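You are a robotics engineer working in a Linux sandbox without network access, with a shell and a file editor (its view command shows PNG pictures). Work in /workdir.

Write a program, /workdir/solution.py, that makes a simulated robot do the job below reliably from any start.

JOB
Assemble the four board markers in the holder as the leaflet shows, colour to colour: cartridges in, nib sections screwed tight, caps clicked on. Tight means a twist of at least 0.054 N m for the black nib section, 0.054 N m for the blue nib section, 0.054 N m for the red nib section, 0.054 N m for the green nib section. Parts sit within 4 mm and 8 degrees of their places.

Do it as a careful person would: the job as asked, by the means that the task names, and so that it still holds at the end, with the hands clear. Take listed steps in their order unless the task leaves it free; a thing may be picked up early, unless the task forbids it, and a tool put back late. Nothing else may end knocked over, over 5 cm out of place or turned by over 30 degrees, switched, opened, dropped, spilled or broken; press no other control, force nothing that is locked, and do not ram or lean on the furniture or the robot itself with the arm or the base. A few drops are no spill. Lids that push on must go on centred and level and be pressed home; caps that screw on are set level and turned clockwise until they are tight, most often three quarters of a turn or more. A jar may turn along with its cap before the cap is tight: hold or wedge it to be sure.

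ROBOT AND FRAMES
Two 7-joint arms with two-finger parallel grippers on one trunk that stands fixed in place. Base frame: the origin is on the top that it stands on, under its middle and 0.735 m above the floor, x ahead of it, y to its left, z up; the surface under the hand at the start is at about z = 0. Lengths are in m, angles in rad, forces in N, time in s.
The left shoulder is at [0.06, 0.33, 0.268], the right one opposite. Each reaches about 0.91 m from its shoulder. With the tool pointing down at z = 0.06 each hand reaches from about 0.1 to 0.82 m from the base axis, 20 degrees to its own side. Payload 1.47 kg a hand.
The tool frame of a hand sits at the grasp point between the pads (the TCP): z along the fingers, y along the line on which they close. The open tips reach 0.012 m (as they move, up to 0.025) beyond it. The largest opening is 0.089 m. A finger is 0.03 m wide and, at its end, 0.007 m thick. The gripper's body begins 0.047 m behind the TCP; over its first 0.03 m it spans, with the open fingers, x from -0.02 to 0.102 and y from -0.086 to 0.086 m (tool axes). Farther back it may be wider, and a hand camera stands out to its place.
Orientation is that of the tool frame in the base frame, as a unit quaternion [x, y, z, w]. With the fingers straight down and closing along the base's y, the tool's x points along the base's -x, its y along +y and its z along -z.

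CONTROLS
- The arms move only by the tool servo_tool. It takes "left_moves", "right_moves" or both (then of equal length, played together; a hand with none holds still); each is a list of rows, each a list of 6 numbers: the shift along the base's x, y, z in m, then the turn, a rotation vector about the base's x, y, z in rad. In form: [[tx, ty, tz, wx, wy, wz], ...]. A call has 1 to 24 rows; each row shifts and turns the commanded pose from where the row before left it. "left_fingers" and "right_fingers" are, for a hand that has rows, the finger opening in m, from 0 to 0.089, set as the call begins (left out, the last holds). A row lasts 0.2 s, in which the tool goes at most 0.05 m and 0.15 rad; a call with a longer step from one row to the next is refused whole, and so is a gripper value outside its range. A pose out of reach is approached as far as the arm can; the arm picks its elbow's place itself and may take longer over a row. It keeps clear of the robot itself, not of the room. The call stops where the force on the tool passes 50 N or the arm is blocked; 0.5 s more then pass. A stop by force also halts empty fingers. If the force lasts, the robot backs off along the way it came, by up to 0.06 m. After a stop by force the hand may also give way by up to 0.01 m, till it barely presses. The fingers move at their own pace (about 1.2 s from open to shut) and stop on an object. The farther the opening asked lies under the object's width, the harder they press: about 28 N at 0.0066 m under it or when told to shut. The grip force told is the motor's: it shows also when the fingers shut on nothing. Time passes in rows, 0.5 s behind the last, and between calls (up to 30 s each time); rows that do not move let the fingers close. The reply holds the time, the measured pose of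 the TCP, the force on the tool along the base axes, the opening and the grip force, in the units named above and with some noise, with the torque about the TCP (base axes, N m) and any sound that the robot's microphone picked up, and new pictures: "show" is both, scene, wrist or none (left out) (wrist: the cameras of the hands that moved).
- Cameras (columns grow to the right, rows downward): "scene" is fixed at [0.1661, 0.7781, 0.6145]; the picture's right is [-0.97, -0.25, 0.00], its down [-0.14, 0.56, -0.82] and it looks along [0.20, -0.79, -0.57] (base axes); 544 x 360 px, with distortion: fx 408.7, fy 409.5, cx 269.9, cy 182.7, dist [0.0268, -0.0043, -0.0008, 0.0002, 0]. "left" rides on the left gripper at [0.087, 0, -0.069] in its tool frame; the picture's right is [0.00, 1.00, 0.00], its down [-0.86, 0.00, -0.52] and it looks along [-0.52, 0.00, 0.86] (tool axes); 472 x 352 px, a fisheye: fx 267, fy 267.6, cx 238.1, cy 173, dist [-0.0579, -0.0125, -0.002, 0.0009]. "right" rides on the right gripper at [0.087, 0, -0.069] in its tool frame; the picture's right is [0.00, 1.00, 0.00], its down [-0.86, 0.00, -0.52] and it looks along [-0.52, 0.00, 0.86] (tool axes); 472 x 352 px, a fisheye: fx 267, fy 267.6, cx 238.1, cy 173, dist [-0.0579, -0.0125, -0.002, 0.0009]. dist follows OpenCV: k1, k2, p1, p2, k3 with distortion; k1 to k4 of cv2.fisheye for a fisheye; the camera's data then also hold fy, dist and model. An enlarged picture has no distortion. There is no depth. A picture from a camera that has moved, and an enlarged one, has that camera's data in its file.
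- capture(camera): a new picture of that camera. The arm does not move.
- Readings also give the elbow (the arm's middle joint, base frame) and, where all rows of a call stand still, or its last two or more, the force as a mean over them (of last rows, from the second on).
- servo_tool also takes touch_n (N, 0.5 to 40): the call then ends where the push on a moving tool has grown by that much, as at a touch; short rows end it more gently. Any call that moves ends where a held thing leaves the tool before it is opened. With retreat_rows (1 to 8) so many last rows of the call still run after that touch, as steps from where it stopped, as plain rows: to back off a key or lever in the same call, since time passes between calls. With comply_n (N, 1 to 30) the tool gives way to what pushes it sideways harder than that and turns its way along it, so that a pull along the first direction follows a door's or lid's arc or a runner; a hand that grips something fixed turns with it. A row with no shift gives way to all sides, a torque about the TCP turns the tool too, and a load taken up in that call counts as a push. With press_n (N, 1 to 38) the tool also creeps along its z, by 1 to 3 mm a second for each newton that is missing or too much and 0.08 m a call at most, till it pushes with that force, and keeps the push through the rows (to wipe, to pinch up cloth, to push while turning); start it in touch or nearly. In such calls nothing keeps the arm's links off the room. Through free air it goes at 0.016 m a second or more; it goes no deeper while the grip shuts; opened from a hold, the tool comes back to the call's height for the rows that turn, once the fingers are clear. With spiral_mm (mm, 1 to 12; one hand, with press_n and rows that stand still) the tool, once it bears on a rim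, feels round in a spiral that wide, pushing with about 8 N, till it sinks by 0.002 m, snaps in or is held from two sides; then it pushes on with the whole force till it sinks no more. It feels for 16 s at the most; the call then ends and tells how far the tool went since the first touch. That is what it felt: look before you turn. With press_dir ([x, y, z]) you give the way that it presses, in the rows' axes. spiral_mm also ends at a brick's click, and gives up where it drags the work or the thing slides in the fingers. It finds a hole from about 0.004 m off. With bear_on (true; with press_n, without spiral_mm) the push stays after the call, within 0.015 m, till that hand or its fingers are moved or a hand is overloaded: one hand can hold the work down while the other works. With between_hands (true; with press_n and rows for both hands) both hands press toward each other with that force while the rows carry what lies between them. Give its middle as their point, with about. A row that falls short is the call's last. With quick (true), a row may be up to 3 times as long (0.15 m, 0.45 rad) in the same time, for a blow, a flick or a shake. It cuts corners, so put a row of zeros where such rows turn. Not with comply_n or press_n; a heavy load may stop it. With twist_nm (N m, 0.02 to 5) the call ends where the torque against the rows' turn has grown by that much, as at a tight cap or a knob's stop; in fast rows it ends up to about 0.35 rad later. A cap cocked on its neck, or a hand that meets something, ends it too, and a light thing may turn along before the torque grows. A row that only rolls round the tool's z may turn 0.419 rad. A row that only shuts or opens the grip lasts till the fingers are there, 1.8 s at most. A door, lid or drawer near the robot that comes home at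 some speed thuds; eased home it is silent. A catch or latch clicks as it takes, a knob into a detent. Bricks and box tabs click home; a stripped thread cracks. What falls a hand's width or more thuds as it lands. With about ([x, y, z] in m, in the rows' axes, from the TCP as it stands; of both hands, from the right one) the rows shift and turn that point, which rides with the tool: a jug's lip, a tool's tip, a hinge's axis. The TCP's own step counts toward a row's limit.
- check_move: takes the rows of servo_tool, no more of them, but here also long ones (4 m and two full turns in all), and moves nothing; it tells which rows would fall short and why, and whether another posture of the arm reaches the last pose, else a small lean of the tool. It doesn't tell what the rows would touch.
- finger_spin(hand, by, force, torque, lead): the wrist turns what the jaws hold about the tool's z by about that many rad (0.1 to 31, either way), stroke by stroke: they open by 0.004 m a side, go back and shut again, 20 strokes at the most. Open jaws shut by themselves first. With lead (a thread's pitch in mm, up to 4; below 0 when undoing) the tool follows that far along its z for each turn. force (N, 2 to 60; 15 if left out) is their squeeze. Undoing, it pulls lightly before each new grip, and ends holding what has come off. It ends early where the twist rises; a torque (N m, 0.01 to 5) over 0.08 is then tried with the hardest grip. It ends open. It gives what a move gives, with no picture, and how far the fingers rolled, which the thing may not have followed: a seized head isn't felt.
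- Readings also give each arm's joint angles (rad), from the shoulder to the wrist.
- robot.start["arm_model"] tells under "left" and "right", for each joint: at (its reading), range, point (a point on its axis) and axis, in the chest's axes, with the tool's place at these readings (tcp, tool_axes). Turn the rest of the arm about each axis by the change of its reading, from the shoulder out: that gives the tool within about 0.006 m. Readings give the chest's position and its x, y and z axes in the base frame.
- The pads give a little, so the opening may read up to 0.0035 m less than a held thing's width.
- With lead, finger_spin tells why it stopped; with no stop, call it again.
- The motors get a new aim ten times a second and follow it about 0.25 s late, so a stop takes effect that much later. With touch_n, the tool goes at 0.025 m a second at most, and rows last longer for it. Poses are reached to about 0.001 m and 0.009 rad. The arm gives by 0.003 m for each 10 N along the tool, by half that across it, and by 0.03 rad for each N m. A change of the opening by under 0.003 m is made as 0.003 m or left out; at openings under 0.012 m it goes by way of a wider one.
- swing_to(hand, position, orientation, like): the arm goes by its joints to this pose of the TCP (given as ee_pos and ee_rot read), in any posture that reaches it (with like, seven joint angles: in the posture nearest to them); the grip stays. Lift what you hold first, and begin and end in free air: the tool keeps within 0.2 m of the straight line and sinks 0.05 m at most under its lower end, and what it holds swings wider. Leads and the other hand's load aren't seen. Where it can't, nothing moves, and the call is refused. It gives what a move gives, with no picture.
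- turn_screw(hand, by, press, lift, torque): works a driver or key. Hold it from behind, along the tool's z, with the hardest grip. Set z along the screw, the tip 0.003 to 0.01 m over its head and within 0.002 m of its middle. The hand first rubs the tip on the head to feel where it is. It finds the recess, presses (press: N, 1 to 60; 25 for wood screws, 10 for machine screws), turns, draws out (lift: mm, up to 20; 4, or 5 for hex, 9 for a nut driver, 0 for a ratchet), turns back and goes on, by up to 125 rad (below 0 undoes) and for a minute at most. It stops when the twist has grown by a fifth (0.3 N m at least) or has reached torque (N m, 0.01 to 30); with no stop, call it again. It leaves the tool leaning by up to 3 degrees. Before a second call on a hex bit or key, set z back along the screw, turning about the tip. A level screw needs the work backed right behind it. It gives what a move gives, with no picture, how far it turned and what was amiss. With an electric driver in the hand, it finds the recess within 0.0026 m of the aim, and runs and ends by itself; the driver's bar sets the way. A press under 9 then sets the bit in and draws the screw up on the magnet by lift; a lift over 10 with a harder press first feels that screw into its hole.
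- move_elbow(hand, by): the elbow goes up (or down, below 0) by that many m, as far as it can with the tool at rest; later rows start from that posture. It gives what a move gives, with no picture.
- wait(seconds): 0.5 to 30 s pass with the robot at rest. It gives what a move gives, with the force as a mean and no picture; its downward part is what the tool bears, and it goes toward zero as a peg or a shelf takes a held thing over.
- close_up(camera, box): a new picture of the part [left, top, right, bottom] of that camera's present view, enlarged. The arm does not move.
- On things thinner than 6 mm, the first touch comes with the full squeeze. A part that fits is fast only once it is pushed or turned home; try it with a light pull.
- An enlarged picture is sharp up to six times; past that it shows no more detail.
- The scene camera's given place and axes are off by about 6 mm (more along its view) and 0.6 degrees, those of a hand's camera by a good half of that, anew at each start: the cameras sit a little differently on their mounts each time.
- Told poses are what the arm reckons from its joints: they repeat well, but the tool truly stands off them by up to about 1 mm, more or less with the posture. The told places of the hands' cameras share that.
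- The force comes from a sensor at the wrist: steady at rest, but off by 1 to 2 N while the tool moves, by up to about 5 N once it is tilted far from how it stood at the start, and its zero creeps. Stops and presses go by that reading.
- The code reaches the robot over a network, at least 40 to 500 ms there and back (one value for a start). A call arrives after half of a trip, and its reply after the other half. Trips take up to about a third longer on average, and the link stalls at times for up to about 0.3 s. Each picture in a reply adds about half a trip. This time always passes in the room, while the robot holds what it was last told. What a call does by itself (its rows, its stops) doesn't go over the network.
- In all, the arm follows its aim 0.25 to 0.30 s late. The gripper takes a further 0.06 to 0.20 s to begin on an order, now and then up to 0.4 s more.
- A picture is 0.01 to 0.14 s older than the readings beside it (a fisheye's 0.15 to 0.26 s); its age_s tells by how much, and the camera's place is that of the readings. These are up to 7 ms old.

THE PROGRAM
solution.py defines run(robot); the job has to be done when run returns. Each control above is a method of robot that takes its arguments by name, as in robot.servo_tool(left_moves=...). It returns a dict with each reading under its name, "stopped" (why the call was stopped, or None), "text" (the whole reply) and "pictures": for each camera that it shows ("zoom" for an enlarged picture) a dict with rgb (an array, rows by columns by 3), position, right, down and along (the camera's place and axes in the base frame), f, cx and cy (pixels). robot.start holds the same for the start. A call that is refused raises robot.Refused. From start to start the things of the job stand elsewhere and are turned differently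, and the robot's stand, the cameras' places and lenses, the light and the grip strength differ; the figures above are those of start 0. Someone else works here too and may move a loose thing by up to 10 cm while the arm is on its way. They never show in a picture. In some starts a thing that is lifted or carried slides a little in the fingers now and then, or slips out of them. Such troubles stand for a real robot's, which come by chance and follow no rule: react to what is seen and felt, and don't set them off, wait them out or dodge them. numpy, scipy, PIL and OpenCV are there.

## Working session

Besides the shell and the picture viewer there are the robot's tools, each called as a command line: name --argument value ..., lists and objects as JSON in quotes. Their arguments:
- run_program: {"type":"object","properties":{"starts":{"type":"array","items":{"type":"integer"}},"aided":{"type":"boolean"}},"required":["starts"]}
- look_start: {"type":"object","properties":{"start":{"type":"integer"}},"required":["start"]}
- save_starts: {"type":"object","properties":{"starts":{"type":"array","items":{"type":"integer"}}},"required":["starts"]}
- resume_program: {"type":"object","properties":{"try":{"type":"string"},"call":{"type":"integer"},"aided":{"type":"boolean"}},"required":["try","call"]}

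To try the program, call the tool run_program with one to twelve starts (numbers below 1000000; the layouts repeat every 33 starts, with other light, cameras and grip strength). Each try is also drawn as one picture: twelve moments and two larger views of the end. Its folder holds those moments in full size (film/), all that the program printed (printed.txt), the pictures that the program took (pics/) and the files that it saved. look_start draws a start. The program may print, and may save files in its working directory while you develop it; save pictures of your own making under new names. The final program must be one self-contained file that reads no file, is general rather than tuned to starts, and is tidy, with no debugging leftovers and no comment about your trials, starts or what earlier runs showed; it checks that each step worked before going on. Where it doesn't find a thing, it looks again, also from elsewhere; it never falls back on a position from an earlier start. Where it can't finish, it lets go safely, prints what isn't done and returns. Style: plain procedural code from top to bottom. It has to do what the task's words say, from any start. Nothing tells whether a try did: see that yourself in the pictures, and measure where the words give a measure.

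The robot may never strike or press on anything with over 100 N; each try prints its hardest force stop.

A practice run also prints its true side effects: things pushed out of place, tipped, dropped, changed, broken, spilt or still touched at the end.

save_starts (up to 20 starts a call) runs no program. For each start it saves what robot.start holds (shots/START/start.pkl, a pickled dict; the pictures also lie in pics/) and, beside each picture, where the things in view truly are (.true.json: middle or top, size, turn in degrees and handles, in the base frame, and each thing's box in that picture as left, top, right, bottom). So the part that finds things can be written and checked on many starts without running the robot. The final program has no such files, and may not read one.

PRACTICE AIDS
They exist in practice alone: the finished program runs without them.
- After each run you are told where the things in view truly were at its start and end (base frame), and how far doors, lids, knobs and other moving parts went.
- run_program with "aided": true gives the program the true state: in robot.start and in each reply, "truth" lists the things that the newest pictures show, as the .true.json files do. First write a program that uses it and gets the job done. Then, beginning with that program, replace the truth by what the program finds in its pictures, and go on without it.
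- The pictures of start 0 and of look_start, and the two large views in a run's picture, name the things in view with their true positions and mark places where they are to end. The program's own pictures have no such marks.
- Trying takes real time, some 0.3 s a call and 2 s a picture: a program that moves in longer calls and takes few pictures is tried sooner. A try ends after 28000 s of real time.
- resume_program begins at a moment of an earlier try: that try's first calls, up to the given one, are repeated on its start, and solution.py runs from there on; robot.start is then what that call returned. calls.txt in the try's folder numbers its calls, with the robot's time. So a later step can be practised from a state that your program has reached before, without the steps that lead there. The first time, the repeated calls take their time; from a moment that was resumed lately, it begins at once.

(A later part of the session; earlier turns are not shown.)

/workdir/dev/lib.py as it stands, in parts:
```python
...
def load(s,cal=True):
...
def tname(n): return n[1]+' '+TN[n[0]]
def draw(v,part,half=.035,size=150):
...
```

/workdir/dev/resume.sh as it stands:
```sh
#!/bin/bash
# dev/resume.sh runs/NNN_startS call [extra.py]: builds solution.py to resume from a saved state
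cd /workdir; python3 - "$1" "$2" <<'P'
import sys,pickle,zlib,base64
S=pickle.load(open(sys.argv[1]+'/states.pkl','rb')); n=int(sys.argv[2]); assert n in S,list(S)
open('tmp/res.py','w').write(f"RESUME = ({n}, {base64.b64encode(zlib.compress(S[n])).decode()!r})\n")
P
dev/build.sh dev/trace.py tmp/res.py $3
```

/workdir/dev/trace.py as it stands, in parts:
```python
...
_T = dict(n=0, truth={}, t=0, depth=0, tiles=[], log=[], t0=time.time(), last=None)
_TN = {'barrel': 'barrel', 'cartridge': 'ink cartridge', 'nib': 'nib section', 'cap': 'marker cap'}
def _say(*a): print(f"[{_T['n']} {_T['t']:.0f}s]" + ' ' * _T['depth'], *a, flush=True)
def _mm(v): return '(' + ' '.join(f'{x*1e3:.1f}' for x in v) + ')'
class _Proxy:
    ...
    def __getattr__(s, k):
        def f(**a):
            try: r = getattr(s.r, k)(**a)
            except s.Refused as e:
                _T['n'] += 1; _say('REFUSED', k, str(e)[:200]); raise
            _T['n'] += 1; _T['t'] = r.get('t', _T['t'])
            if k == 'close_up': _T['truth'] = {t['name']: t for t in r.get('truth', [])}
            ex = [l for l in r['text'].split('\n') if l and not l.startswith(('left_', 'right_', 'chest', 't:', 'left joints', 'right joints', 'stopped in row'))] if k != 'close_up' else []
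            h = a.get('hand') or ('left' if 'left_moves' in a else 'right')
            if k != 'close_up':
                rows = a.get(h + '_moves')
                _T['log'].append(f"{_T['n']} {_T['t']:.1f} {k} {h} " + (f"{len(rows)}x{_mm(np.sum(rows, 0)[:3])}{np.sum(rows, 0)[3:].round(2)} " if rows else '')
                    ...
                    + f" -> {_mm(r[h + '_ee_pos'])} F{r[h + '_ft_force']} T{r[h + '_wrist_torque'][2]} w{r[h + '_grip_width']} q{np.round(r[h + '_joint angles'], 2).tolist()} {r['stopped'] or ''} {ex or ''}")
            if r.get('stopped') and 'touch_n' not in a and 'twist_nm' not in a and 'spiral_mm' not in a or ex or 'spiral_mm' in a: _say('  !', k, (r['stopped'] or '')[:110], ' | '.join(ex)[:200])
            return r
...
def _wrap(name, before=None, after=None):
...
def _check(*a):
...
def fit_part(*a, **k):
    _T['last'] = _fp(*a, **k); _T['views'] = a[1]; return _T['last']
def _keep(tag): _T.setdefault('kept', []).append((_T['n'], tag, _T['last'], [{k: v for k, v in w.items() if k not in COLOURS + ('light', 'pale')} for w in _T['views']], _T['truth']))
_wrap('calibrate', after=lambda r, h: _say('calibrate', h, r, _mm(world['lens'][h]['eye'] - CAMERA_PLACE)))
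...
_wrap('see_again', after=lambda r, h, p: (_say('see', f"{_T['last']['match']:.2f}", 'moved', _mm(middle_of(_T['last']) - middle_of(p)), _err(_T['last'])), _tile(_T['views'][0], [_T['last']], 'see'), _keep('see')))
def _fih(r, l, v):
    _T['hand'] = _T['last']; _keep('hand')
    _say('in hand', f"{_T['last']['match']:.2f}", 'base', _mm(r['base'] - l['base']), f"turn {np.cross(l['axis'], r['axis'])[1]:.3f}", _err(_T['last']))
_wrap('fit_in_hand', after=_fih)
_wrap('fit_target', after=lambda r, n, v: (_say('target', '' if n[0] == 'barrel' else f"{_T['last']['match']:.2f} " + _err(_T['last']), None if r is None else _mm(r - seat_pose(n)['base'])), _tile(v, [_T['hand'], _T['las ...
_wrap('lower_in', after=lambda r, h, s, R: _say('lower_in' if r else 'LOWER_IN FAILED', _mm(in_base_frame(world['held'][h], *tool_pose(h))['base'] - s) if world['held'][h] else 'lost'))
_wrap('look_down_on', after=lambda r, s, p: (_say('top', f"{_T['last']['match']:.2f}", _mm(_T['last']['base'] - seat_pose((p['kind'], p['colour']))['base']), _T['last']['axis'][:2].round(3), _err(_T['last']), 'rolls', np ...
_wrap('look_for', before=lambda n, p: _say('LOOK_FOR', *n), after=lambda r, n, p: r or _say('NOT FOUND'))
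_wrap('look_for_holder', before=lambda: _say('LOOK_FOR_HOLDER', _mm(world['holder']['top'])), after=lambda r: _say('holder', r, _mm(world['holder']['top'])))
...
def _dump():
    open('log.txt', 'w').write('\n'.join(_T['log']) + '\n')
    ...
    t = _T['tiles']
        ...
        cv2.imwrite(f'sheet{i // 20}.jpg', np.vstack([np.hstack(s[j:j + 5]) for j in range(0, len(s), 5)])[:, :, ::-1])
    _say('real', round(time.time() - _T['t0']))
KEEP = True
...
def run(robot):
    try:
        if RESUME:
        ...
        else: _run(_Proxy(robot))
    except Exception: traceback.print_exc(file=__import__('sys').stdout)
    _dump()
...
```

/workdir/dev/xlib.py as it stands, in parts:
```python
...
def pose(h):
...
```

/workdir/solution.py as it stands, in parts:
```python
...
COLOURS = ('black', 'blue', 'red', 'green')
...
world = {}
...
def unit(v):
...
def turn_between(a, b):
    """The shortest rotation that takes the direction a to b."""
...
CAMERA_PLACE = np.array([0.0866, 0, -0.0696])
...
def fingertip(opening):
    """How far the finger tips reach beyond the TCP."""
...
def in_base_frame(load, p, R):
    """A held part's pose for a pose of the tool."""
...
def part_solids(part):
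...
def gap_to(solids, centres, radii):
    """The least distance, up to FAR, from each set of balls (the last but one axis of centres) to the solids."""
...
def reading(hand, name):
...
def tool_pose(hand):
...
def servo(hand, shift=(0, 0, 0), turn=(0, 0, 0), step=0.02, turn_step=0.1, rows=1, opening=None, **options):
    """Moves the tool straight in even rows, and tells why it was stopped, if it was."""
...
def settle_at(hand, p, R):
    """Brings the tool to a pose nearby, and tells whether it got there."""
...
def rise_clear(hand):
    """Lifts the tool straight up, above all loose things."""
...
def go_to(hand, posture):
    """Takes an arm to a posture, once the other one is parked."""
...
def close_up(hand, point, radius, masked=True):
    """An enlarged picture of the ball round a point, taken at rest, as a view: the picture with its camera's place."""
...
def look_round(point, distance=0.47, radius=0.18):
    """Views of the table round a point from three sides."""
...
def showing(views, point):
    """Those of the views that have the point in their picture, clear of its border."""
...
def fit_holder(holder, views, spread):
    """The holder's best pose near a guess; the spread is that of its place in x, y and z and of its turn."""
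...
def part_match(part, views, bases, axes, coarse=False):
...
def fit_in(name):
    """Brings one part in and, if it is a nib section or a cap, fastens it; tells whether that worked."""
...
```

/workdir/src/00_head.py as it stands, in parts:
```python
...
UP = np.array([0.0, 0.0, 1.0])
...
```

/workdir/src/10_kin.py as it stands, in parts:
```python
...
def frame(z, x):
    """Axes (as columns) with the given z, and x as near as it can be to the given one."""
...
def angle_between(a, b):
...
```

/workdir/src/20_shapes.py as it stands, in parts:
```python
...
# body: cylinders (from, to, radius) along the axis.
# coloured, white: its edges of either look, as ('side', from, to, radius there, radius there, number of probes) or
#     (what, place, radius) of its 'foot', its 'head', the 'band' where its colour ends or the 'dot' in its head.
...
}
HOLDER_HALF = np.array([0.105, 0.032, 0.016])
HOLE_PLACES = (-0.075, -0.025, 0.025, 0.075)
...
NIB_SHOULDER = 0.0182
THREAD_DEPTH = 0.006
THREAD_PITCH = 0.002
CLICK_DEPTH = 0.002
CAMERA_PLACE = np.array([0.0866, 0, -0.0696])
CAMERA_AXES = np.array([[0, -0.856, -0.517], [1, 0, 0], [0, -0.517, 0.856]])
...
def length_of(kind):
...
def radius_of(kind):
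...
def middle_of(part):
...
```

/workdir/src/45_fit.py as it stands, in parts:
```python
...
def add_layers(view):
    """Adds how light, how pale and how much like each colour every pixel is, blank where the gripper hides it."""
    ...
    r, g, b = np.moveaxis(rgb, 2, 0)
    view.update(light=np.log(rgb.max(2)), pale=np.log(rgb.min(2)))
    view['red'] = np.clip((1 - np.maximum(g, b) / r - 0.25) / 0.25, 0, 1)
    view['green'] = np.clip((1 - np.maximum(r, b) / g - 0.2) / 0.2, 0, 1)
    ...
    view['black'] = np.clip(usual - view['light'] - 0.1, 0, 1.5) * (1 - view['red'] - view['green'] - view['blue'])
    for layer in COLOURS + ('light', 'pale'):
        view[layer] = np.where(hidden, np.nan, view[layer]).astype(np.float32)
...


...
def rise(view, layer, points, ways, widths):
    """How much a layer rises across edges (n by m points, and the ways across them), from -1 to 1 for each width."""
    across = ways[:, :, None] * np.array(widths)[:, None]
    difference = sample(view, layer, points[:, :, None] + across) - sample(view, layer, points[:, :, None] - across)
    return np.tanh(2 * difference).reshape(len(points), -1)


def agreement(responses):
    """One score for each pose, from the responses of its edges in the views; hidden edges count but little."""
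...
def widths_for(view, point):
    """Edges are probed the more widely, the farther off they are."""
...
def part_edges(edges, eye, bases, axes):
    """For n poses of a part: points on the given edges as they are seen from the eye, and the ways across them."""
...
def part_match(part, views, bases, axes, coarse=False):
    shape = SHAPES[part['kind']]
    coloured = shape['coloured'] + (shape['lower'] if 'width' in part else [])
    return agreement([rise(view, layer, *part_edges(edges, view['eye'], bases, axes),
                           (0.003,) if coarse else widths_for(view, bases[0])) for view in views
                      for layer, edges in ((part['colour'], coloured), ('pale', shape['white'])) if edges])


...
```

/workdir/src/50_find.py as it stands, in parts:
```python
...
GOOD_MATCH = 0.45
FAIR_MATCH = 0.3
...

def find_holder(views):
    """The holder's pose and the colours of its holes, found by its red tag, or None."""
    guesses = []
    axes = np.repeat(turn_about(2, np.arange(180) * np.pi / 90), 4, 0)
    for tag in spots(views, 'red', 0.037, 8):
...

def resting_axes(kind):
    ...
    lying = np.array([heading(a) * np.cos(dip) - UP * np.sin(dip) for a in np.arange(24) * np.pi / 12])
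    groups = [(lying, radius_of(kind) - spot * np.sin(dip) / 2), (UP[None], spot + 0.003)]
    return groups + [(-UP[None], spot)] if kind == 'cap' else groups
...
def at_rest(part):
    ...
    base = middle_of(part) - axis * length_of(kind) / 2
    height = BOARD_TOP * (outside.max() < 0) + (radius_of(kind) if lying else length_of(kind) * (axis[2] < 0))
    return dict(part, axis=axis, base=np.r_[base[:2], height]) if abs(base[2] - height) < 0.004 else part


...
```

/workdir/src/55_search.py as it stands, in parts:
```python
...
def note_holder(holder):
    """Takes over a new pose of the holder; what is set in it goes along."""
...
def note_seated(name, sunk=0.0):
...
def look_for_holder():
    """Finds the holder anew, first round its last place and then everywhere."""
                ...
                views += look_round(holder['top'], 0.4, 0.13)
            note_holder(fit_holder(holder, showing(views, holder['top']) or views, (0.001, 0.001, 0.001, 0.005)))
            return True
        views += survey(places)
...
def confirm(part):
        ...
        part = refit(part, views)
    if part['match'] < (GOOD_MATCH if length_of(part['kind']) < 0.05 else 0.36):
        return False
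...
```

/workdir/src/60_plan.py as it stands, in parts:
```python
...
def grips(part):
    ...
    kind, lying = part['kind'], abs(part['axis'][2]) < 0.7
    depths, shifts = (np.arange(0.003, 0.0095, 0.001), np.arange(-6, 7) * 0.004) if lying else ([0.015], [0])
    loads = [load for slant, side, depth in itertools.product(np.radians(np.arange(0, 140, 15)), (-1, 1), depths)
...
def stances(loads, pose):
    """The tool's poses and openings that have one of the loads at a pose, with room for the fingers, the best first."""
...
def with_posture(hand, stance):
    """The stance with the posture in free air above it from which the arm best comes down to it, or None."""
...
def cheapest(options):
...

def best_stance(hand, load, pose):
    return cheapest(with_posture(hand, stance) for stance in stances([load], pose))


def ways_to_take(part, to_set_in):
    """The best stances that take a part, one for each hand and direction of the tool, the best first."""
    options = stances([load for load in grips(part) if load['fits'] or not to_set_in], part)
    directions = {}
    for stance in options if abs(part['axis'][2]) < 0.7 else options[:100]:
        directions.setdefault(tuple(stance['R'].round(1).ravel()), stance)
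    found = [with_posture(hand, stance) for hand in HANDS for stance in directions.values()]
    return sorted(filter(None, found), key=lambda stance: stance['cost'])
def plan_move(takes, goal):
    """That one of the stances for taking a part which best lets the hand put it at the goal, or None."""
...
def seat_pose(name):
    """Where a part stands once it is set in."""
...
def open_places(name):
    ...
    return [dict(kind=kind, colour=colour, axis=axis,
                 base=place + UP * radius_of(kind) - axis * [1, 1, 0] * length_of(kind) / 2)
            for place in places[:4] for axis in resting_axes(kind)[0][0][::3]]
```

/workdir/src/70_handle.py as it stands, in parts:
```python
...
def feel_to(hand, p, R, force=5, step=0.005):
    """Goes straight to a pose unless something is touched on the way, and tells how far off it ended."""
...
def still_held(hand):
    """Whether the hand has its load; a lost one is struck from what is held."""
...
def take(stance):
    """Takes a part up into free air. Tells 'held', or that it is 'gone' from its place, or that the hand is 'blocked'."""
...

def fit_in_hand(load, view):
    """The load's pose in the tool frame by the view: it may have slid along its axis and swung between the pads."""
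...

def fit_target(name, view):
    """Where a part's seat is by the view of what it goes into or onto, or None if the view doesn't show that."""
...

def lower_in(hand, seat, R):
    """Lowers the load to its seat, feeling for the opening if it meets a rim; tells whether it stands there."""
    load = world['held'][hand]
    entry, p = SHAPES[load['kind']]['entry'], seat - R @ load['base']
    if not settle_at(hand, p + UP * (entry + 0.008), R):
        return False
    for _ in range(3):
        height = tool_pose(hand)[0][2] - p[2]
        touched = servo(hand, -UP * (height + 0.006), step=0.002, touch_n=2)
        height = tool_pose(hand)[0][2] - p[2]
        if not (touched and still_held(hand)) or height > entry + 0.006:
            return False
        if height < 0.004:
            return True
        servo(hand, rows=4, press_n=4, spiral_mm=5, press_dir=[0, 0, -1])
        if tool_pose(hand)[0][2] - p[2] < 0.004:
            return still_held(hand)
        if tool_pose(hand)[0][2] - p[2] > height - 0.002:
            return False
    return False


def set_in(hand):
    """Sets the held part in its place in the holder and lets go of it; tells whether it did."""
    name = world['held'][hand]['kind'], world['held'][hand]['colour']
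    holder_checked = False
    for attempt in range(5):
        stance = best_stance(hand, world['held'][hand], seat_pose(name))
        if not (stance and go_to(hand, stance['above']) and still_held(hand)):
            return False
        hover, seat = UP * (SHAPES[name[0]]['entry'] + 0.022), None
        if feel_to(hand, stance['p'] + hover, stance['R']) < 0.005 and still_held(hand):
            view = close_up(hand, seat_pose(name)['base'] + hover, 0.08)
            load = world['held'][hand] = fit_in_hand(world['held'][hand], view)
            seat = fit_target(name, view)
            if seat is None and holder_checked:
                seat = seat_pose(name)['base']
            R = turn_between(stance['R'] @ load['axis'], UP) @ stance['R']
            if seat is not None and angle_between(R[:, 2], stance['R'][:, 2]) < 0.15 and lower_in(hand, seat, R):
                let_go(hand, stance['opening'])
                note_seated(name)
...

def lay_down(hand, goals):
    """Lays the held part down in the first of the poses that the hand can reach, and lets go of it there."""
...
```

```bash
cd /workdir; cat > tmp/k4.py <<'E'
exec(open('/workdir/dev/lib.py').read())
ims=[]
for run in ('032_start8','032_start11'):
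  K=pickle.load(open(f'/workdir/runs/{run}/kept.pkl','rb'))
  for n,tag,part,views,T in K:
    if tag=='hand' and part['kind']=='nib':
        v=add_layers(views[0]); t=np.array(T[tname(('nib',part['colour']))]['centre']); F=frame(part['axis'],v['R'][:,1]); s=''
        for sp in (.0005,.002,.004):
            q=part
            for spread in ((.0003,sp,.003,.04,.004,0),(.0003,sp,.001,.015,.004,0)): q=fit_part(q,[v],F,spread,.009)
            s+=f" | {q['match']:.2f} {((middle_of(q)-t)@F*1e3).round(1)} t{np.degrees(angle_between(q['axis'],UP)):.0f}"
        print(n,part['colour'],'tilt',T[tname(('nib',part['colour']))]['tilt'],((middle_of(part)-t)@F*1e3).round(1),s)
        ims.append(draw(v,dict(part,base=t-part['axis']*.023),.035,380))
ims+=[ims[0]*0]*(-len(ims)%4)
cv2.imwrite('/workdir/tmp/m.png',np.vstack([np.hstack(ims[i:i+4]) for i in range(0,len(ims),4)])[:,:,::-1])
E
export OMP_NUM_THREADS=1 OPENBLAS_NUM_THREADS=1; time python3 tmp/k4.py
```

```text
671 black tilt 1 [-0.7 -3.4  1.1]  | 0.65 [-0.8 -4.   1.2] t1 | 0.67 [-0.6 -5.6  1.7] t1 | 0.69 [-0.6 -5.6  1.4] t3
888 black tilt 1 [-0.1  1.8 -2.1]  | 0.74 [-0.1  1.4 -1.5] t1 | 0.75 [-0.1  0.4 -0.3] t0 | 0.75 [-0.1  0.2  0. ] t0
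1031 blue tilt 1 [-0.1 -2.9 -0.3]  | 0.67 [-0.1 -2.9 -0.3] t1 | 0.67 [-0.1 -2.9 -0.3] t1 | 0.67 [-0.1 -2.9 -0.3] t1
534 black tilt 1 [-0.5 -1.4  0. ]  | 0.78 [-0.5 -1.7  0.1] t3 | 0.79 [-0.4 -2.5  0.4] t3 | 0.79 [-0.5 -3.4  0.7] t2
669 blue tilt 3 [-0.1 -0.9  0.8]  | 0.66 [-0.1 -0.8  0.8] t1 | 0.66 [-0.1 -0.6  0.8] t1 | 0.66 [-0.1 -0.7  0.8] t1
835 red tilt 1 [-0.6 -4.1  2.1]  | 0.56 [-0.6 -4.8  2.4] t3 | 0.56 [-0.7 -5.3  2.6] t3 | 0.56 [-0.7 -5.3  2.6] t3
855 red tilt 3 [-0.9 -4.6  1.8]  | 0.58 [-1.  -4.9  1.9] t1 | 0.58 [-1.  -4.9  1.9] t1 | 0.58 [-1.  -4.9  1.9] t1
real	0m1.443s
user	0m1.393s
sys	0m0.060s
```

View /workdir/tmp/m.png

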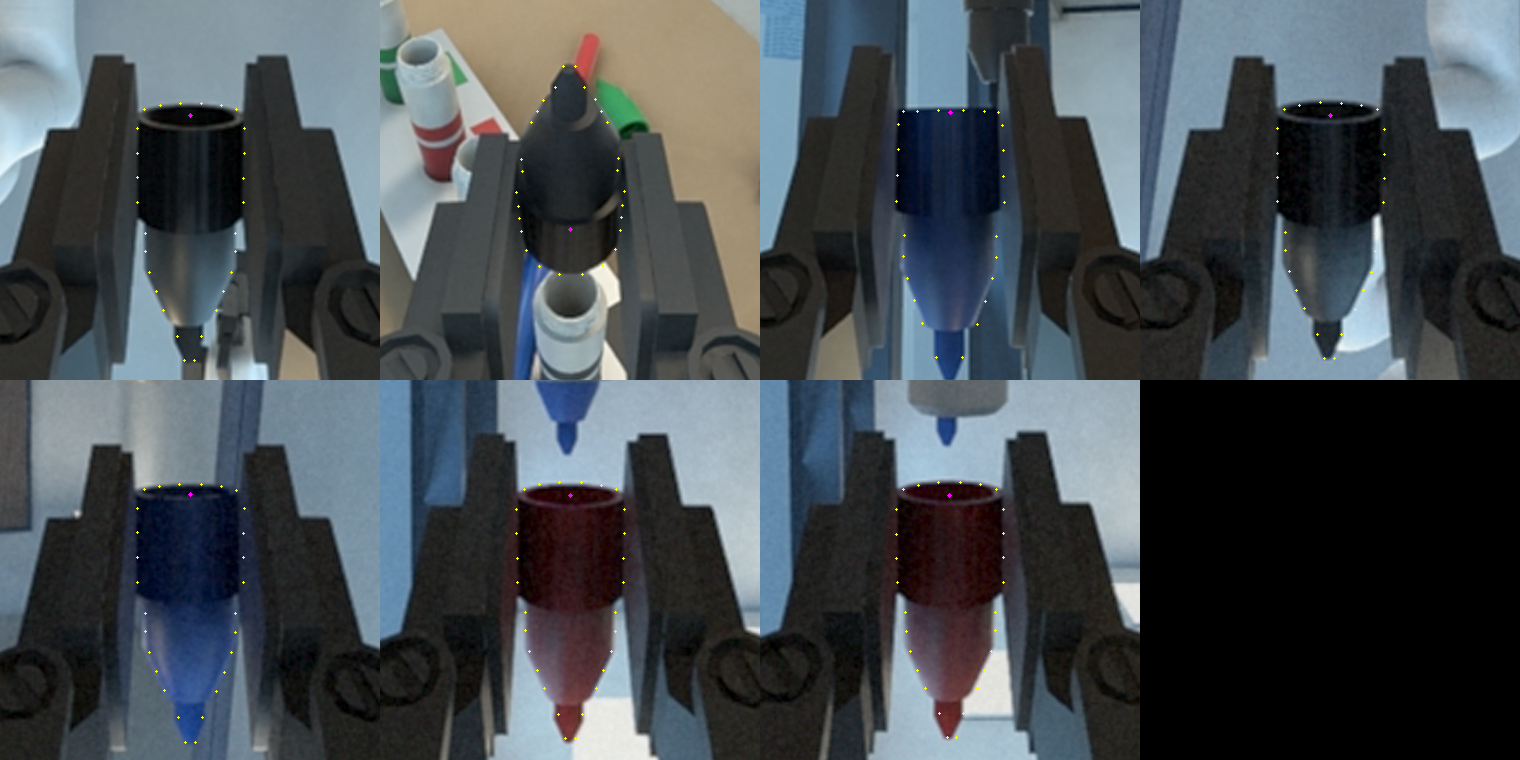

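```bash
cd /workdir
python3 - <<'E'
import re
def sub(f,a,b,n=1):
    s=open(f).read(); assert s.count(a)>=1,(f,a); open(f,'w').write(s.replace(a,b) if n==0 else s.replace(a,b,n))
s=open('src/20_shapes.py').read()
i=s.index('# coloured, white:'); j=s.index('HOLDER_HALF =')
s=s[:i]+'''# edges, held: its edges as they show when it rests and (where that differs) when it is held, by their look: it has its
#     'colour' inside them, it is 'pale' there, or there is just some 'contrast'. An edge is given as
#     ('side', from, to, radius there, radius there, number of probes) or as (what, place, radius) of its 'foot', its
#     'head', the 'band' where its colour ends or the 'dot' in its head.
# rest, dip: the height of its base and the slope of its axis when it lies.
# spot: the place on the axis where its colour is looked for. grip: the stretch of the axis that the pads hold.
# seat: the height of its base over the holder's foot when it is let go. entry: how far above that it first meets
#     what it goes into or onto. home: how far below that it ends.
SHAPES = {
    'barrel': dict(body=[(0, 0.093, 0.0098)],
                   edges=dict(colour=[('side', 0.026, 0.044, 0.0098, 0.0098, 4), ('band', 0.060, 0.0096)],
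                              pale=[('side', 0.062, 0.085, 0.0098, 0.0098, 4), ('head', 0.093, 0.0084),
                                    ('dot', 0.0925, 0.0064)]),
                   held=dict(colour=[('band', 0.060, 0.0096)], pale=[('head', 0.093, 0.0084), ('dot', 0.0925, 0.0064)],
                             contrast=[('side', 0.002, 0.044, 0.0098, 0.0098, 6)] + [('foot', 0, 0.0098)] * 2),
                   rest=0.0098, dip=0, spot=0.036, grip=(0.052, 0.085), seat=0.006, entry=0.026, home=0),
    'cartridge': dict(body=[(0, 0.103, 0.0058)],
                      edges=dict(colour=[('side', 0.025, 0.08, 0.0058, 0.0058, 6), ('band', 0.081, 0.0058)],
                                 pale=[('side', 0.084, 0.103, 0.0058, 0.0058, 2), ('head', 0.103, 0.0058),
                                       ('dot', 0.103, 0.0023)]),
                      held=dict(colour=[('band', 0.081, 0.0058)],
                                contrast=[('side', 0.002, 0.075, 0.0058, 0.0058, 6), ('head', 0.103, 0.0058)]
                                + [('foot', 0, 0.0058)] * 2),
                      rest=0.0058, dip=0, spot=0.062, grip=(0.069, 0.103), seat=0.035, entry=0.064, home=0.025),
    'nib': dict(body=[(0, 0.0182, 0.0098), (0.0182, 0.031, 0.0083), (0.031, 0.046, 0.005)],
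                edges=dict(colour=[('side', 0, 0.0182, 0.0098, 0.0098, 4), ('side', 0.02, 0.027, 0.0083, 0.0083, 2),
                                   ('side', 0.027, 0.038, 0.0083, 0.0042, 3), ('side', 0.039, 0.044, 0.0025, 0.002, 1),
                                   ('foot', 0, 0.0098), ('head', 0.046, 0.001)]),
                rest=0.0122, dip=0.14, spot=0.014, grip=(0.001, 0.018), seat=0.097, entry=0.016, home=0.006),
    'cap': dict(body=[(0, 0.038, 0.0108)],
                edges=dict(colour=[('side', 0, 0.036, 0.0108, 0.0101, 8), ('foot', 0, 0.0108), ('head', 0.0375, 0.0096)]),
                rest=0.0108, dip=0.02, spot=0.019, grip=(0.002, 0.036), seat=0.111, entry=0.026, home=0.002),
}
'''+s[j:]
s=s.replace('THREAD_DEPTH = 0.006\n','').replace('CLICK_DEPTH = 0.002\n','')
open('src/20_shapes.py','w').write(s)

f='src/45_fit.py'
sub(f,'''    view.update(light=np.log(rgb.max(2)), pale=np.log(rgb.min(2)))
''','''    view.update(light=np.log(rgb.max(2)), pale=np.log(rgb.min(2)), r=np.log(r), g=np.log(g), b=np.log(b))
''')
sub(f,"COLOURS + ('light', 'pale'):","COLOURS + ('light', 'pale', 'r', 'g', 'b'):")
sub(f,'''from -1 to 1 for each width."""
''','''from -1 to 1 for each width."""
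    if layer == 'contrast':
        return np.minimum(np.linalg.norm([rise(view, c, points, ways, np.array(widths) * 0.4) for c in 'rgb'], axis=0), 1)
''')
sub(f,'''    coloured = shape['coloured'] + (shape['lower'] if 'width' in part else [])
    return agreement([rise(view, layer, *part_edges(edges, view['eye'], bases, axes),
                           (0.003,) if coarse else widths_for(view, bases[0])) for view in views
                      for layer, edges in ((part['colour'], coloured), ('pale', shape['white'])) if edges])
''','''    looks = shape['held' if 'width' in part and 'held' in shape else 'edges']
    return agreement([rise(view, part['colour'] if look == 'colour' else look, *part_edges(edges, view['eye'], bases, axes),
                           (0.003,) if coarse else widths_for(view, bases[0]))
                      for view in views for look, edges in looks.items()])
''')

f='src/50_find.py'
sub(f,"radius_of(kind) - spot * np.sin(dip) / 2","SHAPES[kind]['rest'] - spot * np.sin(dip)")
sub(f,"(radius_of(kind) if lying else length_of(kind) * (axis[2] < 0))","(SHAPES[kind]['rest'] if lying else length_of(kind) * (axis[2] < 0))")
sub(f,'''    return dict(part, axis=axis, base=np.r_[base[:2], height]) if abs(base[2] - height) < 0.004 else part
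''','''    plain = abs(base[2] - height) < 0.003 and angle_between(axis, part['axis']) < 0.08
    return dict(part, axis=axis, base=np.r_[base[:2], height]) if plain else part
''')
f='src/60_plan.py'
sub(f,"np.arange(0.003, 0.0095, 0.001)","np.arange(0.003, 0.0115, 0.001)")
sub(f,"base=place + UP * radius_of(kind) - axis","base=place + UP * SHAPES[kind]['rest'] - axis")
f='src/80_top.py'
sub(f,"THREAD_DEPTH","SHAPES['nib']['home']",0); sub(f,"CLICK_DEPTH","SHAPES['cap']['home']",0)
E
grep -n "coloured\|'white'\|'lower'" dev/*.py src/*.py | cut -c1-160; python3 - <<'E'
import json,glob,collections
c=collections.Counter()
for f in glob.glob('/workdir/shots/*/pics/*.true.json'):
    d=json.load(open(f))
    for t in (d if isinstance(d,list) else d.get('things',[])):
        if any(k in t['name'] for k in ('nib','cap','barrel','cartridge','holder')): c[t['name'].split(' ',1)[1],tuple(t.get('size',()))]+=1
print(c)
E
```

```text
dev/lib.py:31:    P,W=part_edges(SHAPES[part['kind']]['coloured']+SHAPES[part['kind']]['white'],v['eye'],part['base'][None],part['axis'][None])
dev/trace.py:34:        P, _ = part_edges(sh['coloured'] + sh['white'] + (sh['lower'] if 'width' in part else []), view['eye'], part['base'][None], part['axis']
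Counter({('barrel', (0.02, 0.02, 0.093)): 396, ('ink cartridge', (0.012, 0.012, 0.103)): 396, ('nib section', (0.02, 0.02, 0.046)): 396, ('marker cap', (0.022, 0.022, 0.038)): 297, ('holder', (0.21, 0.064, 0.032)): 99})
```

```bash
cd /workdir; python3 - <<'E'
def sub(f,a,b,n=1):
    s=open(f).read(); assert s.count(a)>=1,(f,a); open(f,'w').write(s.replace(a,b) if n==0 else s.replace(a,b,n))
def between(f,a,b,new):
    s=open(f).read(); i=s.index(a); j=s.index(b,i) if b else len(s); open(f,'w').write(s[:i]+new+s[j:])
f='src/70_handle.py'
between(f,'def fit_in_hand','def fit_target','''def fit_in_hand(load, views):
    """The load's pose in the tool frame: as it was taken, unless the views show that it has slid or swung since."""
    lens = world['lens'][views[0]['hand']]
    views = [dict(view, eye=lens['eye'], axes=lens['axes']) for view in views]
    pivot = (np.array([0, 0, fingertip(load['width']) - 0.012]) - load['base']) @ load['axis']
    fit = load
    for spread in ((0.0003, 0.0005, 0.003, 0.04, 0.004, 0), (0.0003, 0.0003, 0.001, 0.015, 0.004, 0)):
        fit = fit_part(fit, views, frame(load['axis'], [0, 1, 0]), spread, pivot)
    moved = np.linalg.norm(fit['base'] - load['base']) > 0.002 or angle_between(fit['axis'], load['axis']) > 0.05
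    gain = fit['match'] - part_match(load, views, load['base'][None], load['axis'][None])[0]
    return fit if moved and gain > 0.05 and fit['match'] > FAIR_MATCH else load


''')
between(f,'def lower_in','def lay_down','''def lower_in(hand, seat, R):
    """Lowers the load to its seat, feeling for the opening if it meets a rim; tells whether it stands there."""
    load = world['held'][hand]
    entry, p = SHAPES[load['kind']]['entry'], seat - R @ load['base']
    if not settle_at(hand, p + UP * (entry + 0.008), R):
        return False
    for _ in range(3):
        touched = servo(hand, -UP * (tool_pose(hand)[0][2] - p[2] + 0.009), step=0.002, touch_n=2)
        height = tool_pose(hand)[0][2] - p[2]
        if not (touched and still_held(hand)) or height > entry + 0.006:
            return False
        if height < 0.004:
            return True
        servo(hand, rows=4, press_n=4, spiral_mm=4, press_dir=[0, 0, -1])
        off = tool_pose(hand)[0] - p
        if off[2] > height - 0.002 or np.linalg.norm(off[:2]) > 0.007:
            return False
        if off[2] < 0.004:
            return still_held(hand)
    return False


def aim(hand, name):
    """Comes down over a part's seat, and returns the seat as it is seen from there (or None) and the tool's axes."""
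    kind, seat = name[0], seat_pose(name)['base']
    p, R = tool_pose(hand)
    views = [close_up(hand, middle_of(in_base_frame(world['held'][hand], p, R)), 0.012 + 0.6 * length_of(kind))]
    load = fit_in_hand(world['held'][hand], views)
    entry = seat + UP * SHAPES[kind]['entry']
    if feel_to(hand, entry + UP * 0.3 * length_of(kind) - R @ load['base'], R, 3) > 0.005 or not still_held(hand):
        return None, R
    views.append(close_up(hand, entry, 0.07))
    world['held'][hand] = fit_in_hand(world['held'][hand], views)
    return fit_target(name, views[1]), turn_between(R @ world['held'][hand]['axis'], UP) @ R


def set_in(hand):
    """Sets the held part in its place in the holder and lets go of it; tells whether it did."""
    name = world['held'][hand]['kind'], world['held'][hand]['colour']
    for attempt in range(4):
        if attempt and not look_for_holder():
            return False
        stance = best_stance(hand, world['held'][hand], seat_pose(name))
        if not (stance and go_to(hand, stance['above']) and still_held(hand)):
            return False
        seat, R = aim(hand, name)
        if seat is None and attempt:
            seat = seat_pose(name)['base']
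        if seat is not None and still_held(hand) and angle_between(R[:, 2], stance['R'][:, 2]) < 0.15:
            if lower_in(hand, seat, R):
                let_go(hand, stance['opening'])
                note_seated(name, SHAPES[name[0]]['home'] * (name[0] == 'cartridge'))
                return True
        rise_clear(hand)
        if not still_held(hand):
            return False
    return False


''')
f='src/60_plan.py'
sub(f,'''def best_stance(hand, load, pose):
    return cheapest(with_posture(hand, stance) for stance in stances([load], pose))
''','''def best_stance(hand, load, pose):
    """The hand's best stance with the load at a pose, if it can be with no other marker in line with its camera."""
    others = [solid for (_, colour), part in world['parts'].items() if 'sunk' in part and colour != pose['colour']
              for solid in part_solids(part)]
    options = stances([load], pose)
    for stance in options:
        sight = unit((pose['base'] - stance['p'] - stance['R'] @ CAMERA_PLACE) * [1, 1, 0])
        line = (pose['base'] + np.outer(np.linspace(-0.11, 0.11, 23), sight)) * [1, 1, 0] + UP * 0.08
        stance['cost'] += 0.7 * (gap_to(others, line, 0.012) < 0)
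    return cheapest(with_posture(hand, stance) for stance in options)
''')
f='src/50_find.py'
sub(f,'''def find_holder(views):
    """The holder's pose and the colours of its holes, found by its red tag, or None."""
    guesses = []
''','''def find_holder(views):
    """The holder's pose and the colours of its holes, found by its red tag or at its last place, or None."""
    guesses = [(1, world['holder'])] if 'holder' in world else []
''')
f='src/55_search.py'
sub(f,'''            note_holder(fit_holder(holder, showing(views, holder['top']) or views, (0.001, 0.001, 0.001, 0.005)))
''','''            if abs(holder['top'][2] - world['holder']['top'][2]) < 0.004:
                holder['top'][2] = world['holder']['top'][2]
            note_holder(fit_holder(holder, showing(views, holder['top']) or views, (0.001, 0.001, 0, 0.005)))
''')
sub(f,"(GOOD_MATCH if length_of(part['kind']) < 0.05 else 0.36)","(0.52 if length_of(part['kind']) < 0.05 else 0.36)")
sub('dev/lib.py',"SHAPES[part['kind']]['coloured']+SHAPES[part['kind']]['white']","sum(SHAPES[part['kind']]['edges'].values(),[])")
f='dev/trace.py'
sub(f,"sh['coloured'] + sh['white'] + (sh['lower'] if 'width' in part else [])","sum(sh['held' if 'width' in part and 'held' in sh else 'edges'].values(), [])")
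sub(f,'''def _say(*a): print(f"[{_T['n']} {_T['t']:.0f}s]" + ' ' * _T['depth'], *a, flush=True)''','''def _say(*a):
    with open('trace.txt', 'a') as f: print(f"{_T['n']}" + ' ' * min(_T['depth'], 2), *a, file=f)''')
sub(f,"if k not in COLOURS + ('light', 'pale')}","if k not in COLOURS + ('light', 'pale', 'r', 'g', 'b')}")
between(f,"def _fih(","_wrap('fit_in_hand'",'''def _fih(r, l, v):
    p, R = v[-1]['p'], v[-1]['R']; fit = _T['last']; _T['hand'] = in_base_frame(r, p, R)
    if len(v) < 2: return
    _T['last'] = l; _T['views'] = v; _keep('hand')
    t = _T['truth'].get(l['colour'] + ' ' + _TN[l['kind']])
    _say('in hand', f"{fit['match']:.2f}", 'FIT' if r is not l else 'nom', _mm(fit['base'] - l['base']), f"turn {np.cross(l['axis'], fit['axis'])[1]:.3f}", t and 'true-nom(tool)' + _mm((t['centre'] - middle_of(in_base_frame(l, p, R))) @ R) + f" tilt{t['tilt']}")
''')
sub(f,"_wrap('look_for', ","""_fh = find_holder
def find_holder(views):
    r = _fh(views)
    if 'holder' in world: _T['last'] = r; _T['views'] = views[:6]; len(views) < 7 and _keep('holder'); _say('find_holder', r and round(r['match'], 2))
    return r
_wrap('look_for', """)
sub(f,"    except Exception: traceback.print_exc(file=__import__('sys').stdout)","    except Exception: _say(traceback.format_exc()); print('CRASH')")
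sub(f,"_say('real', round(time.time() - _T['t0']))","_say('real', round(time.time() - _T['t0']), 'sim', _T['t'])")
sub(f,"""_say('  !', k, (r['stopped'] or '')[:110], ' | '.join(ex)[:200])""","""_say('  !', k[:5], (r['stopped'] or '').replace('stopped in row 4 (left hand): ', '')[:(14 if 'spiral_mm' in a else 110)], ' | '.join(ex).replace('the left tool went since the first touch:', 'went')[:200])""")
E
cat > tmp/e1.py <<'E'
def _offsets(name, offs):
    part = world['parts'][name]; stance = plan_move(ways_to_take(part, True), seat_pose(name)); hand = stance['hand']
    if take(stance) != 'held': return
    stance = best_stance(hand, world['held'][hand], seat_pose(name)); go_to(hand, stance['above'])
    seat, R = aim(hand, name)
    if seat is None: seat = seat_pose(name)['base']
    load = world['held'][hand]; p = seat - R @ load['base']; entry = SHAPES[name[0]]['entry']; ay = R[:, 1]; ax = np.cross(ay, UP)
    for dx, dy in offs:
        settle_at(hand, p + UP * (entry + .008) + (dx * ax + dy * ay) / 1000, R)
        servo(hand, -UP * (entry + .017), step=.002, touch_n=2); a = tool_pose(hand)[0] - p; Fa = reading(hand, 'ft_force')
        t0 = _T['t']; servo(hand, rows=4, press_n=4, spiral_mm=3, press_dir=[0, 0, -1]); b = tool_pose(hand)[0] - p
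        _say('OFFS', dx, dy, 'touch', _mm([a @ ax, a @ ay, a[2]]), Fa, 'spiral', _mm([b @ ax, b @ ay, b[2]]), reading(hand, 'ft_force'), round(_T['t'] - t0))
        servo(hand, UP * (entry + .01), step=.005)
    rise_clear(hand); _say('set_in', set_in(hand))
def _holder_data():
    _T['views'] = look_round(world['holder']['top'], 0.45, 0.2); find_holder(_T['views'])
_lg = let_go
def let_go(hand, opening):
    l = world['held'][hand]; _lg(hand, opening)
    if l['kind'] == 'cartridge':
        _T['last'] = seat_pose((l['kind'], l['colour'])); _T['views'] = [close_up(hand, _T['last']['base'] + UP * .07, .04)]; _keep('after')
def resumed():
    for n, p in world['parts'].items():
        if n[0] == 'nib': p['base'] = p['base'] + UP * .0024
    for c in COLOURS: fit_in(('cartridge', c))
    _holder_data(); _check()
    _offsets(('nib', 'black'), [(0, 0), (1, 0), (-1, 0), (2, 0), (-2, 0), (0, 1), (0, -1), (0, 2), (3.5, 0)])
    for c in COLOURS: fit_in(('nib', c))
    _holder_data(); _check()
    _offsets(('cap', 'black'), [(0, 0), (1, 0), (-1, 0), (2, 0), (0, 2), (3.5, 0)])
    for c in COLOURS: fit_in(('cap', c))
    _holder_data()
E
dev/resume.sh runs/032_start8 279 tmp/e1.py; python3 -m pyflakes solution.py 2>/dev/null | head
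```

```text
(no output)
```

resume_program --try "032_start8" --call 279 --aided true

```text
start 8: the program ran to its end; ended at 1462 s after 644 calls; force stops 0; side effects: marker black nose is still touched; picture: runs/033_start8/film.png
truly, at the start (base frame, m): marker holder middle [0.392, 0.135, 0.024], turned -88.0 degrees; black barrel middle [0.487, 0.215, 0.055], turned -90.0 degrees; black ink cartridge middle [0.487, 0.015, 0.06], turned -90.0 degrees; blue barrel middle [0.487, 0.315, 0.055], turned -90.0 degrees; blue ink cartridge middle [0.487, -0.085, 0.06], turned -90.0 degrees; red barrel middle [0.487, 0.165, 0.055], turned -90.0 degrees; red ink cartridge middle [0.487, 0.065, 0.06], turned -90.0 degrees; green barrel middle [0.487, 0.265, 0.055], turned -90.0 degrees; green ink cartridge middle [0.487, -0.035, 0.06], turned -90.0 degrees; black nib section middle [0.166, 0.042, 0.009], turned -121.0 degrees; black marker cap middle [0.212, -0.032, 0.019], turned -21.0 degrees; blue nib section middle [0.109, 0.142, 0.009], turned -145.0 degrees; blue marker cap middle [0.381, 0.368, 0.019], turned -32.0 degrees; red nib section middle [0.297, 0.249, 0.017], turned -129.0 degrees; red marker cap middle [0.251, 0.188, 0.019], turned 25.0 degrees; green nib section middle [0.303, 0.102, 0.017], turned -163.0 degrees
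truly, at the end (base frame, m): marker holder middle [0.392, 0.135, 0.024], turned -88.0 degrees; black barrel middle [0.386, 0.205, 0.22], turned -52.0 degrees; black ink cartridge middle [0.386, 0.205, 0.229], turned -82.0 degrees; blue barrel middle [0.391, 0.159, 0.061], turned -135.0 degrees; blue ink cartridge middle [0.391, 0.16, 0.07], turned -105.0 degrees; red barrel middle [0.393, 0.11, 0.061], turned -92.0 degrees; red ink cartridge middle [0.393, 0.11, 0.07], turned -122.0 degrees; green barrel middle [0.395, 0.06, 0.061], turned -104.0 degrees; green ink cartridge middle [0.395, 0.059, 0.07], turned -103.0 degrees; black nib section middle [0.388, 0.209, 0.288], turned 104.0 degrees; black marker cap middle [0.212, -0.032, 0.019], turned -21.0 degrees; blue nib section middle [0.109, 0.142, 0.009], turned -145.0 degrees; blue marker cap middle [0.381, 0.368, 0.019], turned -32.0 degrees; red nib section middle [0.297, 0.249, 0.017], turned -129.0 degrees; red marker cap middle [0.251, 0.188, 0.019], turned 25.0 degrees; green nib section middle [0.303, 0.102, 0.017], turned -163.0 degrees
CRASH
```

```bash
cd /workdir; cat runs/033_start8/trace.txt | cut -c1-200
```

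```text
279 == cartridge black
279  take left b-0 open+16 roll0.0 grip2.5 cost8.1
284   see 0.55 moved (0.2 -0.5 -0.0) err(0.0 -0.3 -0.5) tilt0
297  in hand 0.56 nom (0.2 -0.2 -1.5) turn 0.001 true-nom(tool)(0.4 0.3 0.6) tilt0
297  target 0.41 err(-0.4 0.1 -0.2) tilt0 (0.4 0.1 0.0)
301  lower_in (0.6 -0.6 -5.5)
305 == cartridge blue
305  take left b-0 open+16 roll0.0 grip2.5 cost8.3
310   see 0.45 moved (0.2 -0.3 0.0) err(-0.3 -0.2 -0.5) tilt0
323  in hand 0.58 nom (0.1 0.1 -0.8) turn 0.003 true-nom(tool)(0.6 0.7 0.0) tilt0
323  target 0.40 err(0.2 -0.5 0.0) tilt0 (0.1 -0.6 0.0)
326  lower_in (0.4 0.1 -6.2)
330 == cartridge red
330  take left b-0 open+16 roll0.0 grip2.5 cost8.0
335   see 0.69 moved (0.2 -0.3 -0.0) err(-0.0 -0.0 -0.5) tilt0
348  in hand 0.47 nom (-0.4 -0.2 -0.5) turn -0.001 true-nom(tool)(-0.2 -0.4 0.4) tilt0
348  target 0.30 err(-0.2 0.2 -0.0) tilt0 (-0.0 -1.0 0.0)
352  lower_in (-0.2 -0.3 -5.6)
356 == cartridge green
356  take left b-0 open+16 roll0.0 grip2.5 cost8.4
361   see 0.49 moved (0.5 0.2 -0.0) err(-0.0 0.3 -0.5) tilt0
378  in hand 0.40 nom (-0.6 -0.2 -0.6) turn -0.006 true-nom(tool)(0.4 0.1 -0.2) tilt0
378  target 0.25 err(0.2 0.4 -0.2) tilt0 None
379  LOOK_FOR_HOLDER (392.0 135.1 40.4)
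390   find_holder 0.72
390  holder True (392.2 134.6 40.4)
398  in hand 0.43 nom (-0.1 -0.3 -1.9) turn -0.008 true-nom(tool)(-0.4 0.5 -0.4) tilt0
398  target 0.26 err(0.7 0.5 -0.3) tilt0 None
403  lower_in (0.3 -0.0 -6.0)
417 find_holder 0.73
417 take left b-75 open+16 roll0.0 grip2.8 cost10.7
427  see 0.89 moved (-0.1 0.1 -0.0) err(-0.3 0.4 -0.0) tilt98
448 in hand 0.78 nom (-0.3 -0.2 -0.9) turn 0.042 true-nom(tool)(-0.1 -0.3 0.3) tilt1
448 target 0.46 err(-1.0 -0.6 1.2) tilt0 (-0.5 -0.2 0.0)
452   ! servo  went [-0.0008, -0.0024, -0.0013]
452 OFFS 0 0 touch (0.4 0.5 -0.6) [0.4 0.7 1.4] spiral (2.9 0.9 -1.7) [1.3 2.6 4.4] 17
456   ! servo it sank and be went [0.001, -0.0013, -0.0256]
456 OFFS 1 0 touch (1.2 0.2 23.5) [0.2 0.9 1.2] spiral (1.7 1.9 -2.2) [0.2 0.6 0.8] 7
462   ! servo it sank and be went [0.0013, -0.003, -0.0258]
462 OFFS -1 0 touch (-0.6 0.3 23.3) [0.2 0.5 1.8] spiral (1.2 2.9 -2.3) [0.3 0.7 1.4] 10
466   ! servo it sank and be went [0.0011, -0.0023, -0.0253]
466 OFFS 2 0 touch (1.9 -0.3 23.3) [0.4 0.6 1.4] spiral (3.3 1.9 -2.0) [-0.1  1.1  1.4] 9
470   ! servo  went [-0.0005, -0.0017, -0.0004]
470 OFFS -2 0 touch (-2.0 0.5 23.4) [-0.2  0.6  1.1] spiral (-0.2 1.2 22.9) [ 0.8 -0.4  3.9] 17
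474   ! servo it sank and be went [0.0007, -0.0021, -0.0258]
474 OFFS 0 1 touch (-0.0 0.5 23.1) [0.2 1.  1.5] spiral (1.4 2.4 -3.0) [-0.1  0.9  1.3] 10
478   ! servo it sank and be went [0.0005, -0.0029, -0.0257]
478 OFFS 0 -1 touch (-0.2 -0.6 23.1) [0.2 0.8 1.1] spiral (2.0 1.5 -2.7) [0.5 0.7 1.8] 10
483   ! servo it sank and be went [-0.0001, -0.0025, -0.0259]
483 OFFS 0 2 touch (-0.4 1.2 23.4) [0.  0.8 1.5] spiral (1.9 2.6 -2.8) [0.3 1.1 1.8] 10
487   ! servo it sank and be went [0.001, -0.0005, -0.0218]
487 OFFS 3.5 0 touch (3.0 0.2 21.6) [ 0.4  1.  -0.1] spiral (2.9 1.6 -2.5) [-0.2  1.   1.5] 7
495 in hand 0.48 FIT (-1.8 0.1 -2.0) turn 0.086 true-nom(tool)(-2.6 0.0 0.0) tilt3
495 target 0.05 err(-3.5 1.2 -30.5) tilt3 None
496 LOOK_FOR_HOLDER (392.2 134.6 40.4)
510  find_holder None
547  TRAVEL FAILED
587  find_holder None
685  find_holder 0.54
685 holder True (392.1 135.1 40.4)
694 in hand 0.52 nom (-0.9 -0.1 -0.5) turn 0.045 true-nom(tool)(0.5 -0.2 0.7) tilt2
694 target 0.10 err(3.8 1.2 -31.0) tilt2 None
698 LOWER_IN FAILED (0.2 -0.2 25.4)
699 LOOK_FOR_HOLDER (392.1 135.1 40.4)
714  find_holder None
796  find_holder 0.49
796 holder True (392.2 135.0 40.4)
805 in hand 0.53 nom (-0.7 -0.1 -0.2) turn 0.042 true-nom(tool)(0.7 0.5 1.0) tilt2
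805 target 0.10 err(4.6 0.5 -30.8) tilt2 None
809 LOWER_IN FAILED (-0.0 -0.4 25.6)
810 LOOK_FOR_HOLDER (392.2 135.0 40.4)
825  find_holder None
855   REFUSED swing_to it found no way there; nothing moved
909  find_holder 0.49
909 holder True (391.9 134.9 40.4)
918 in hand 0.52 FIT (-0.2 -0.1 -0.4) turn 0.051 true-nom(tool)(0.2 -0.5 1.3) tilt2
918 target 0.09 err(4.9 0.9 -30.8) tilt2 None
922 LOWER_IN FAILED (0.1 -0.4 26.2)
923 set_in False
923 == nib black
923 Traceback (most recent call last):
  File "solution.py", line 1705, in run
    resumed()
    ~~~~~~~^^
  File "solution.py", line 1745, in resumed
    for c in COLOURS: fit_in(('nib', c))
                      ~~~~~~^^^^^^^^^^^^
  File "solution.py", line 1646, in g
    try: r = f(*a, **k)
             ~^^^^^^^^^
  File "solution.py", line 1568, in fit_in
    if 'sunk' not in world['parts'][name] and not bring_in(name):
                     ~~~~~~~~~~~~~~^^^^^^
KeyError: ('nib', 'black')

923 real 1071 sim 1461.8
```

```bash
cd /workdir
cat > tmp/k5.py <<'E'
exec(open('/workdir/dev/lib.py').read())
K=pickle.load(open('/workdir/runs/033_start8/kept.pkl','rb')); ims=[]
g=lambda im,s=300: cv2.resize(((im/255.)**.8*255).astype('uint8'),(s,s),interpolation=cv2.INTER_AREA)
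for tag0,idx,cnt in (('after',0,4),('target',0,6),('holder',0,5)):
  for n,tag,part,views,T in [k for k in K if k[1]==tag0][:cnt]:
    im=g(views[idx]['rgb']); cv2.putText(im,f'{n} {tag}',(3,14),0,.5,(255,0,255),1); ims.append(im)
ims+=[ims[0]*0]*(-len(ims)%5)
cv2.imwrite('/workdir/tmp/m.png',np.vstack([np.hstack(ims[i:i+5]) for i in range(0,len(ims),5)])[:,:,::-1])
E
python3 tmp/k5.py
```

```text
(no output)
```

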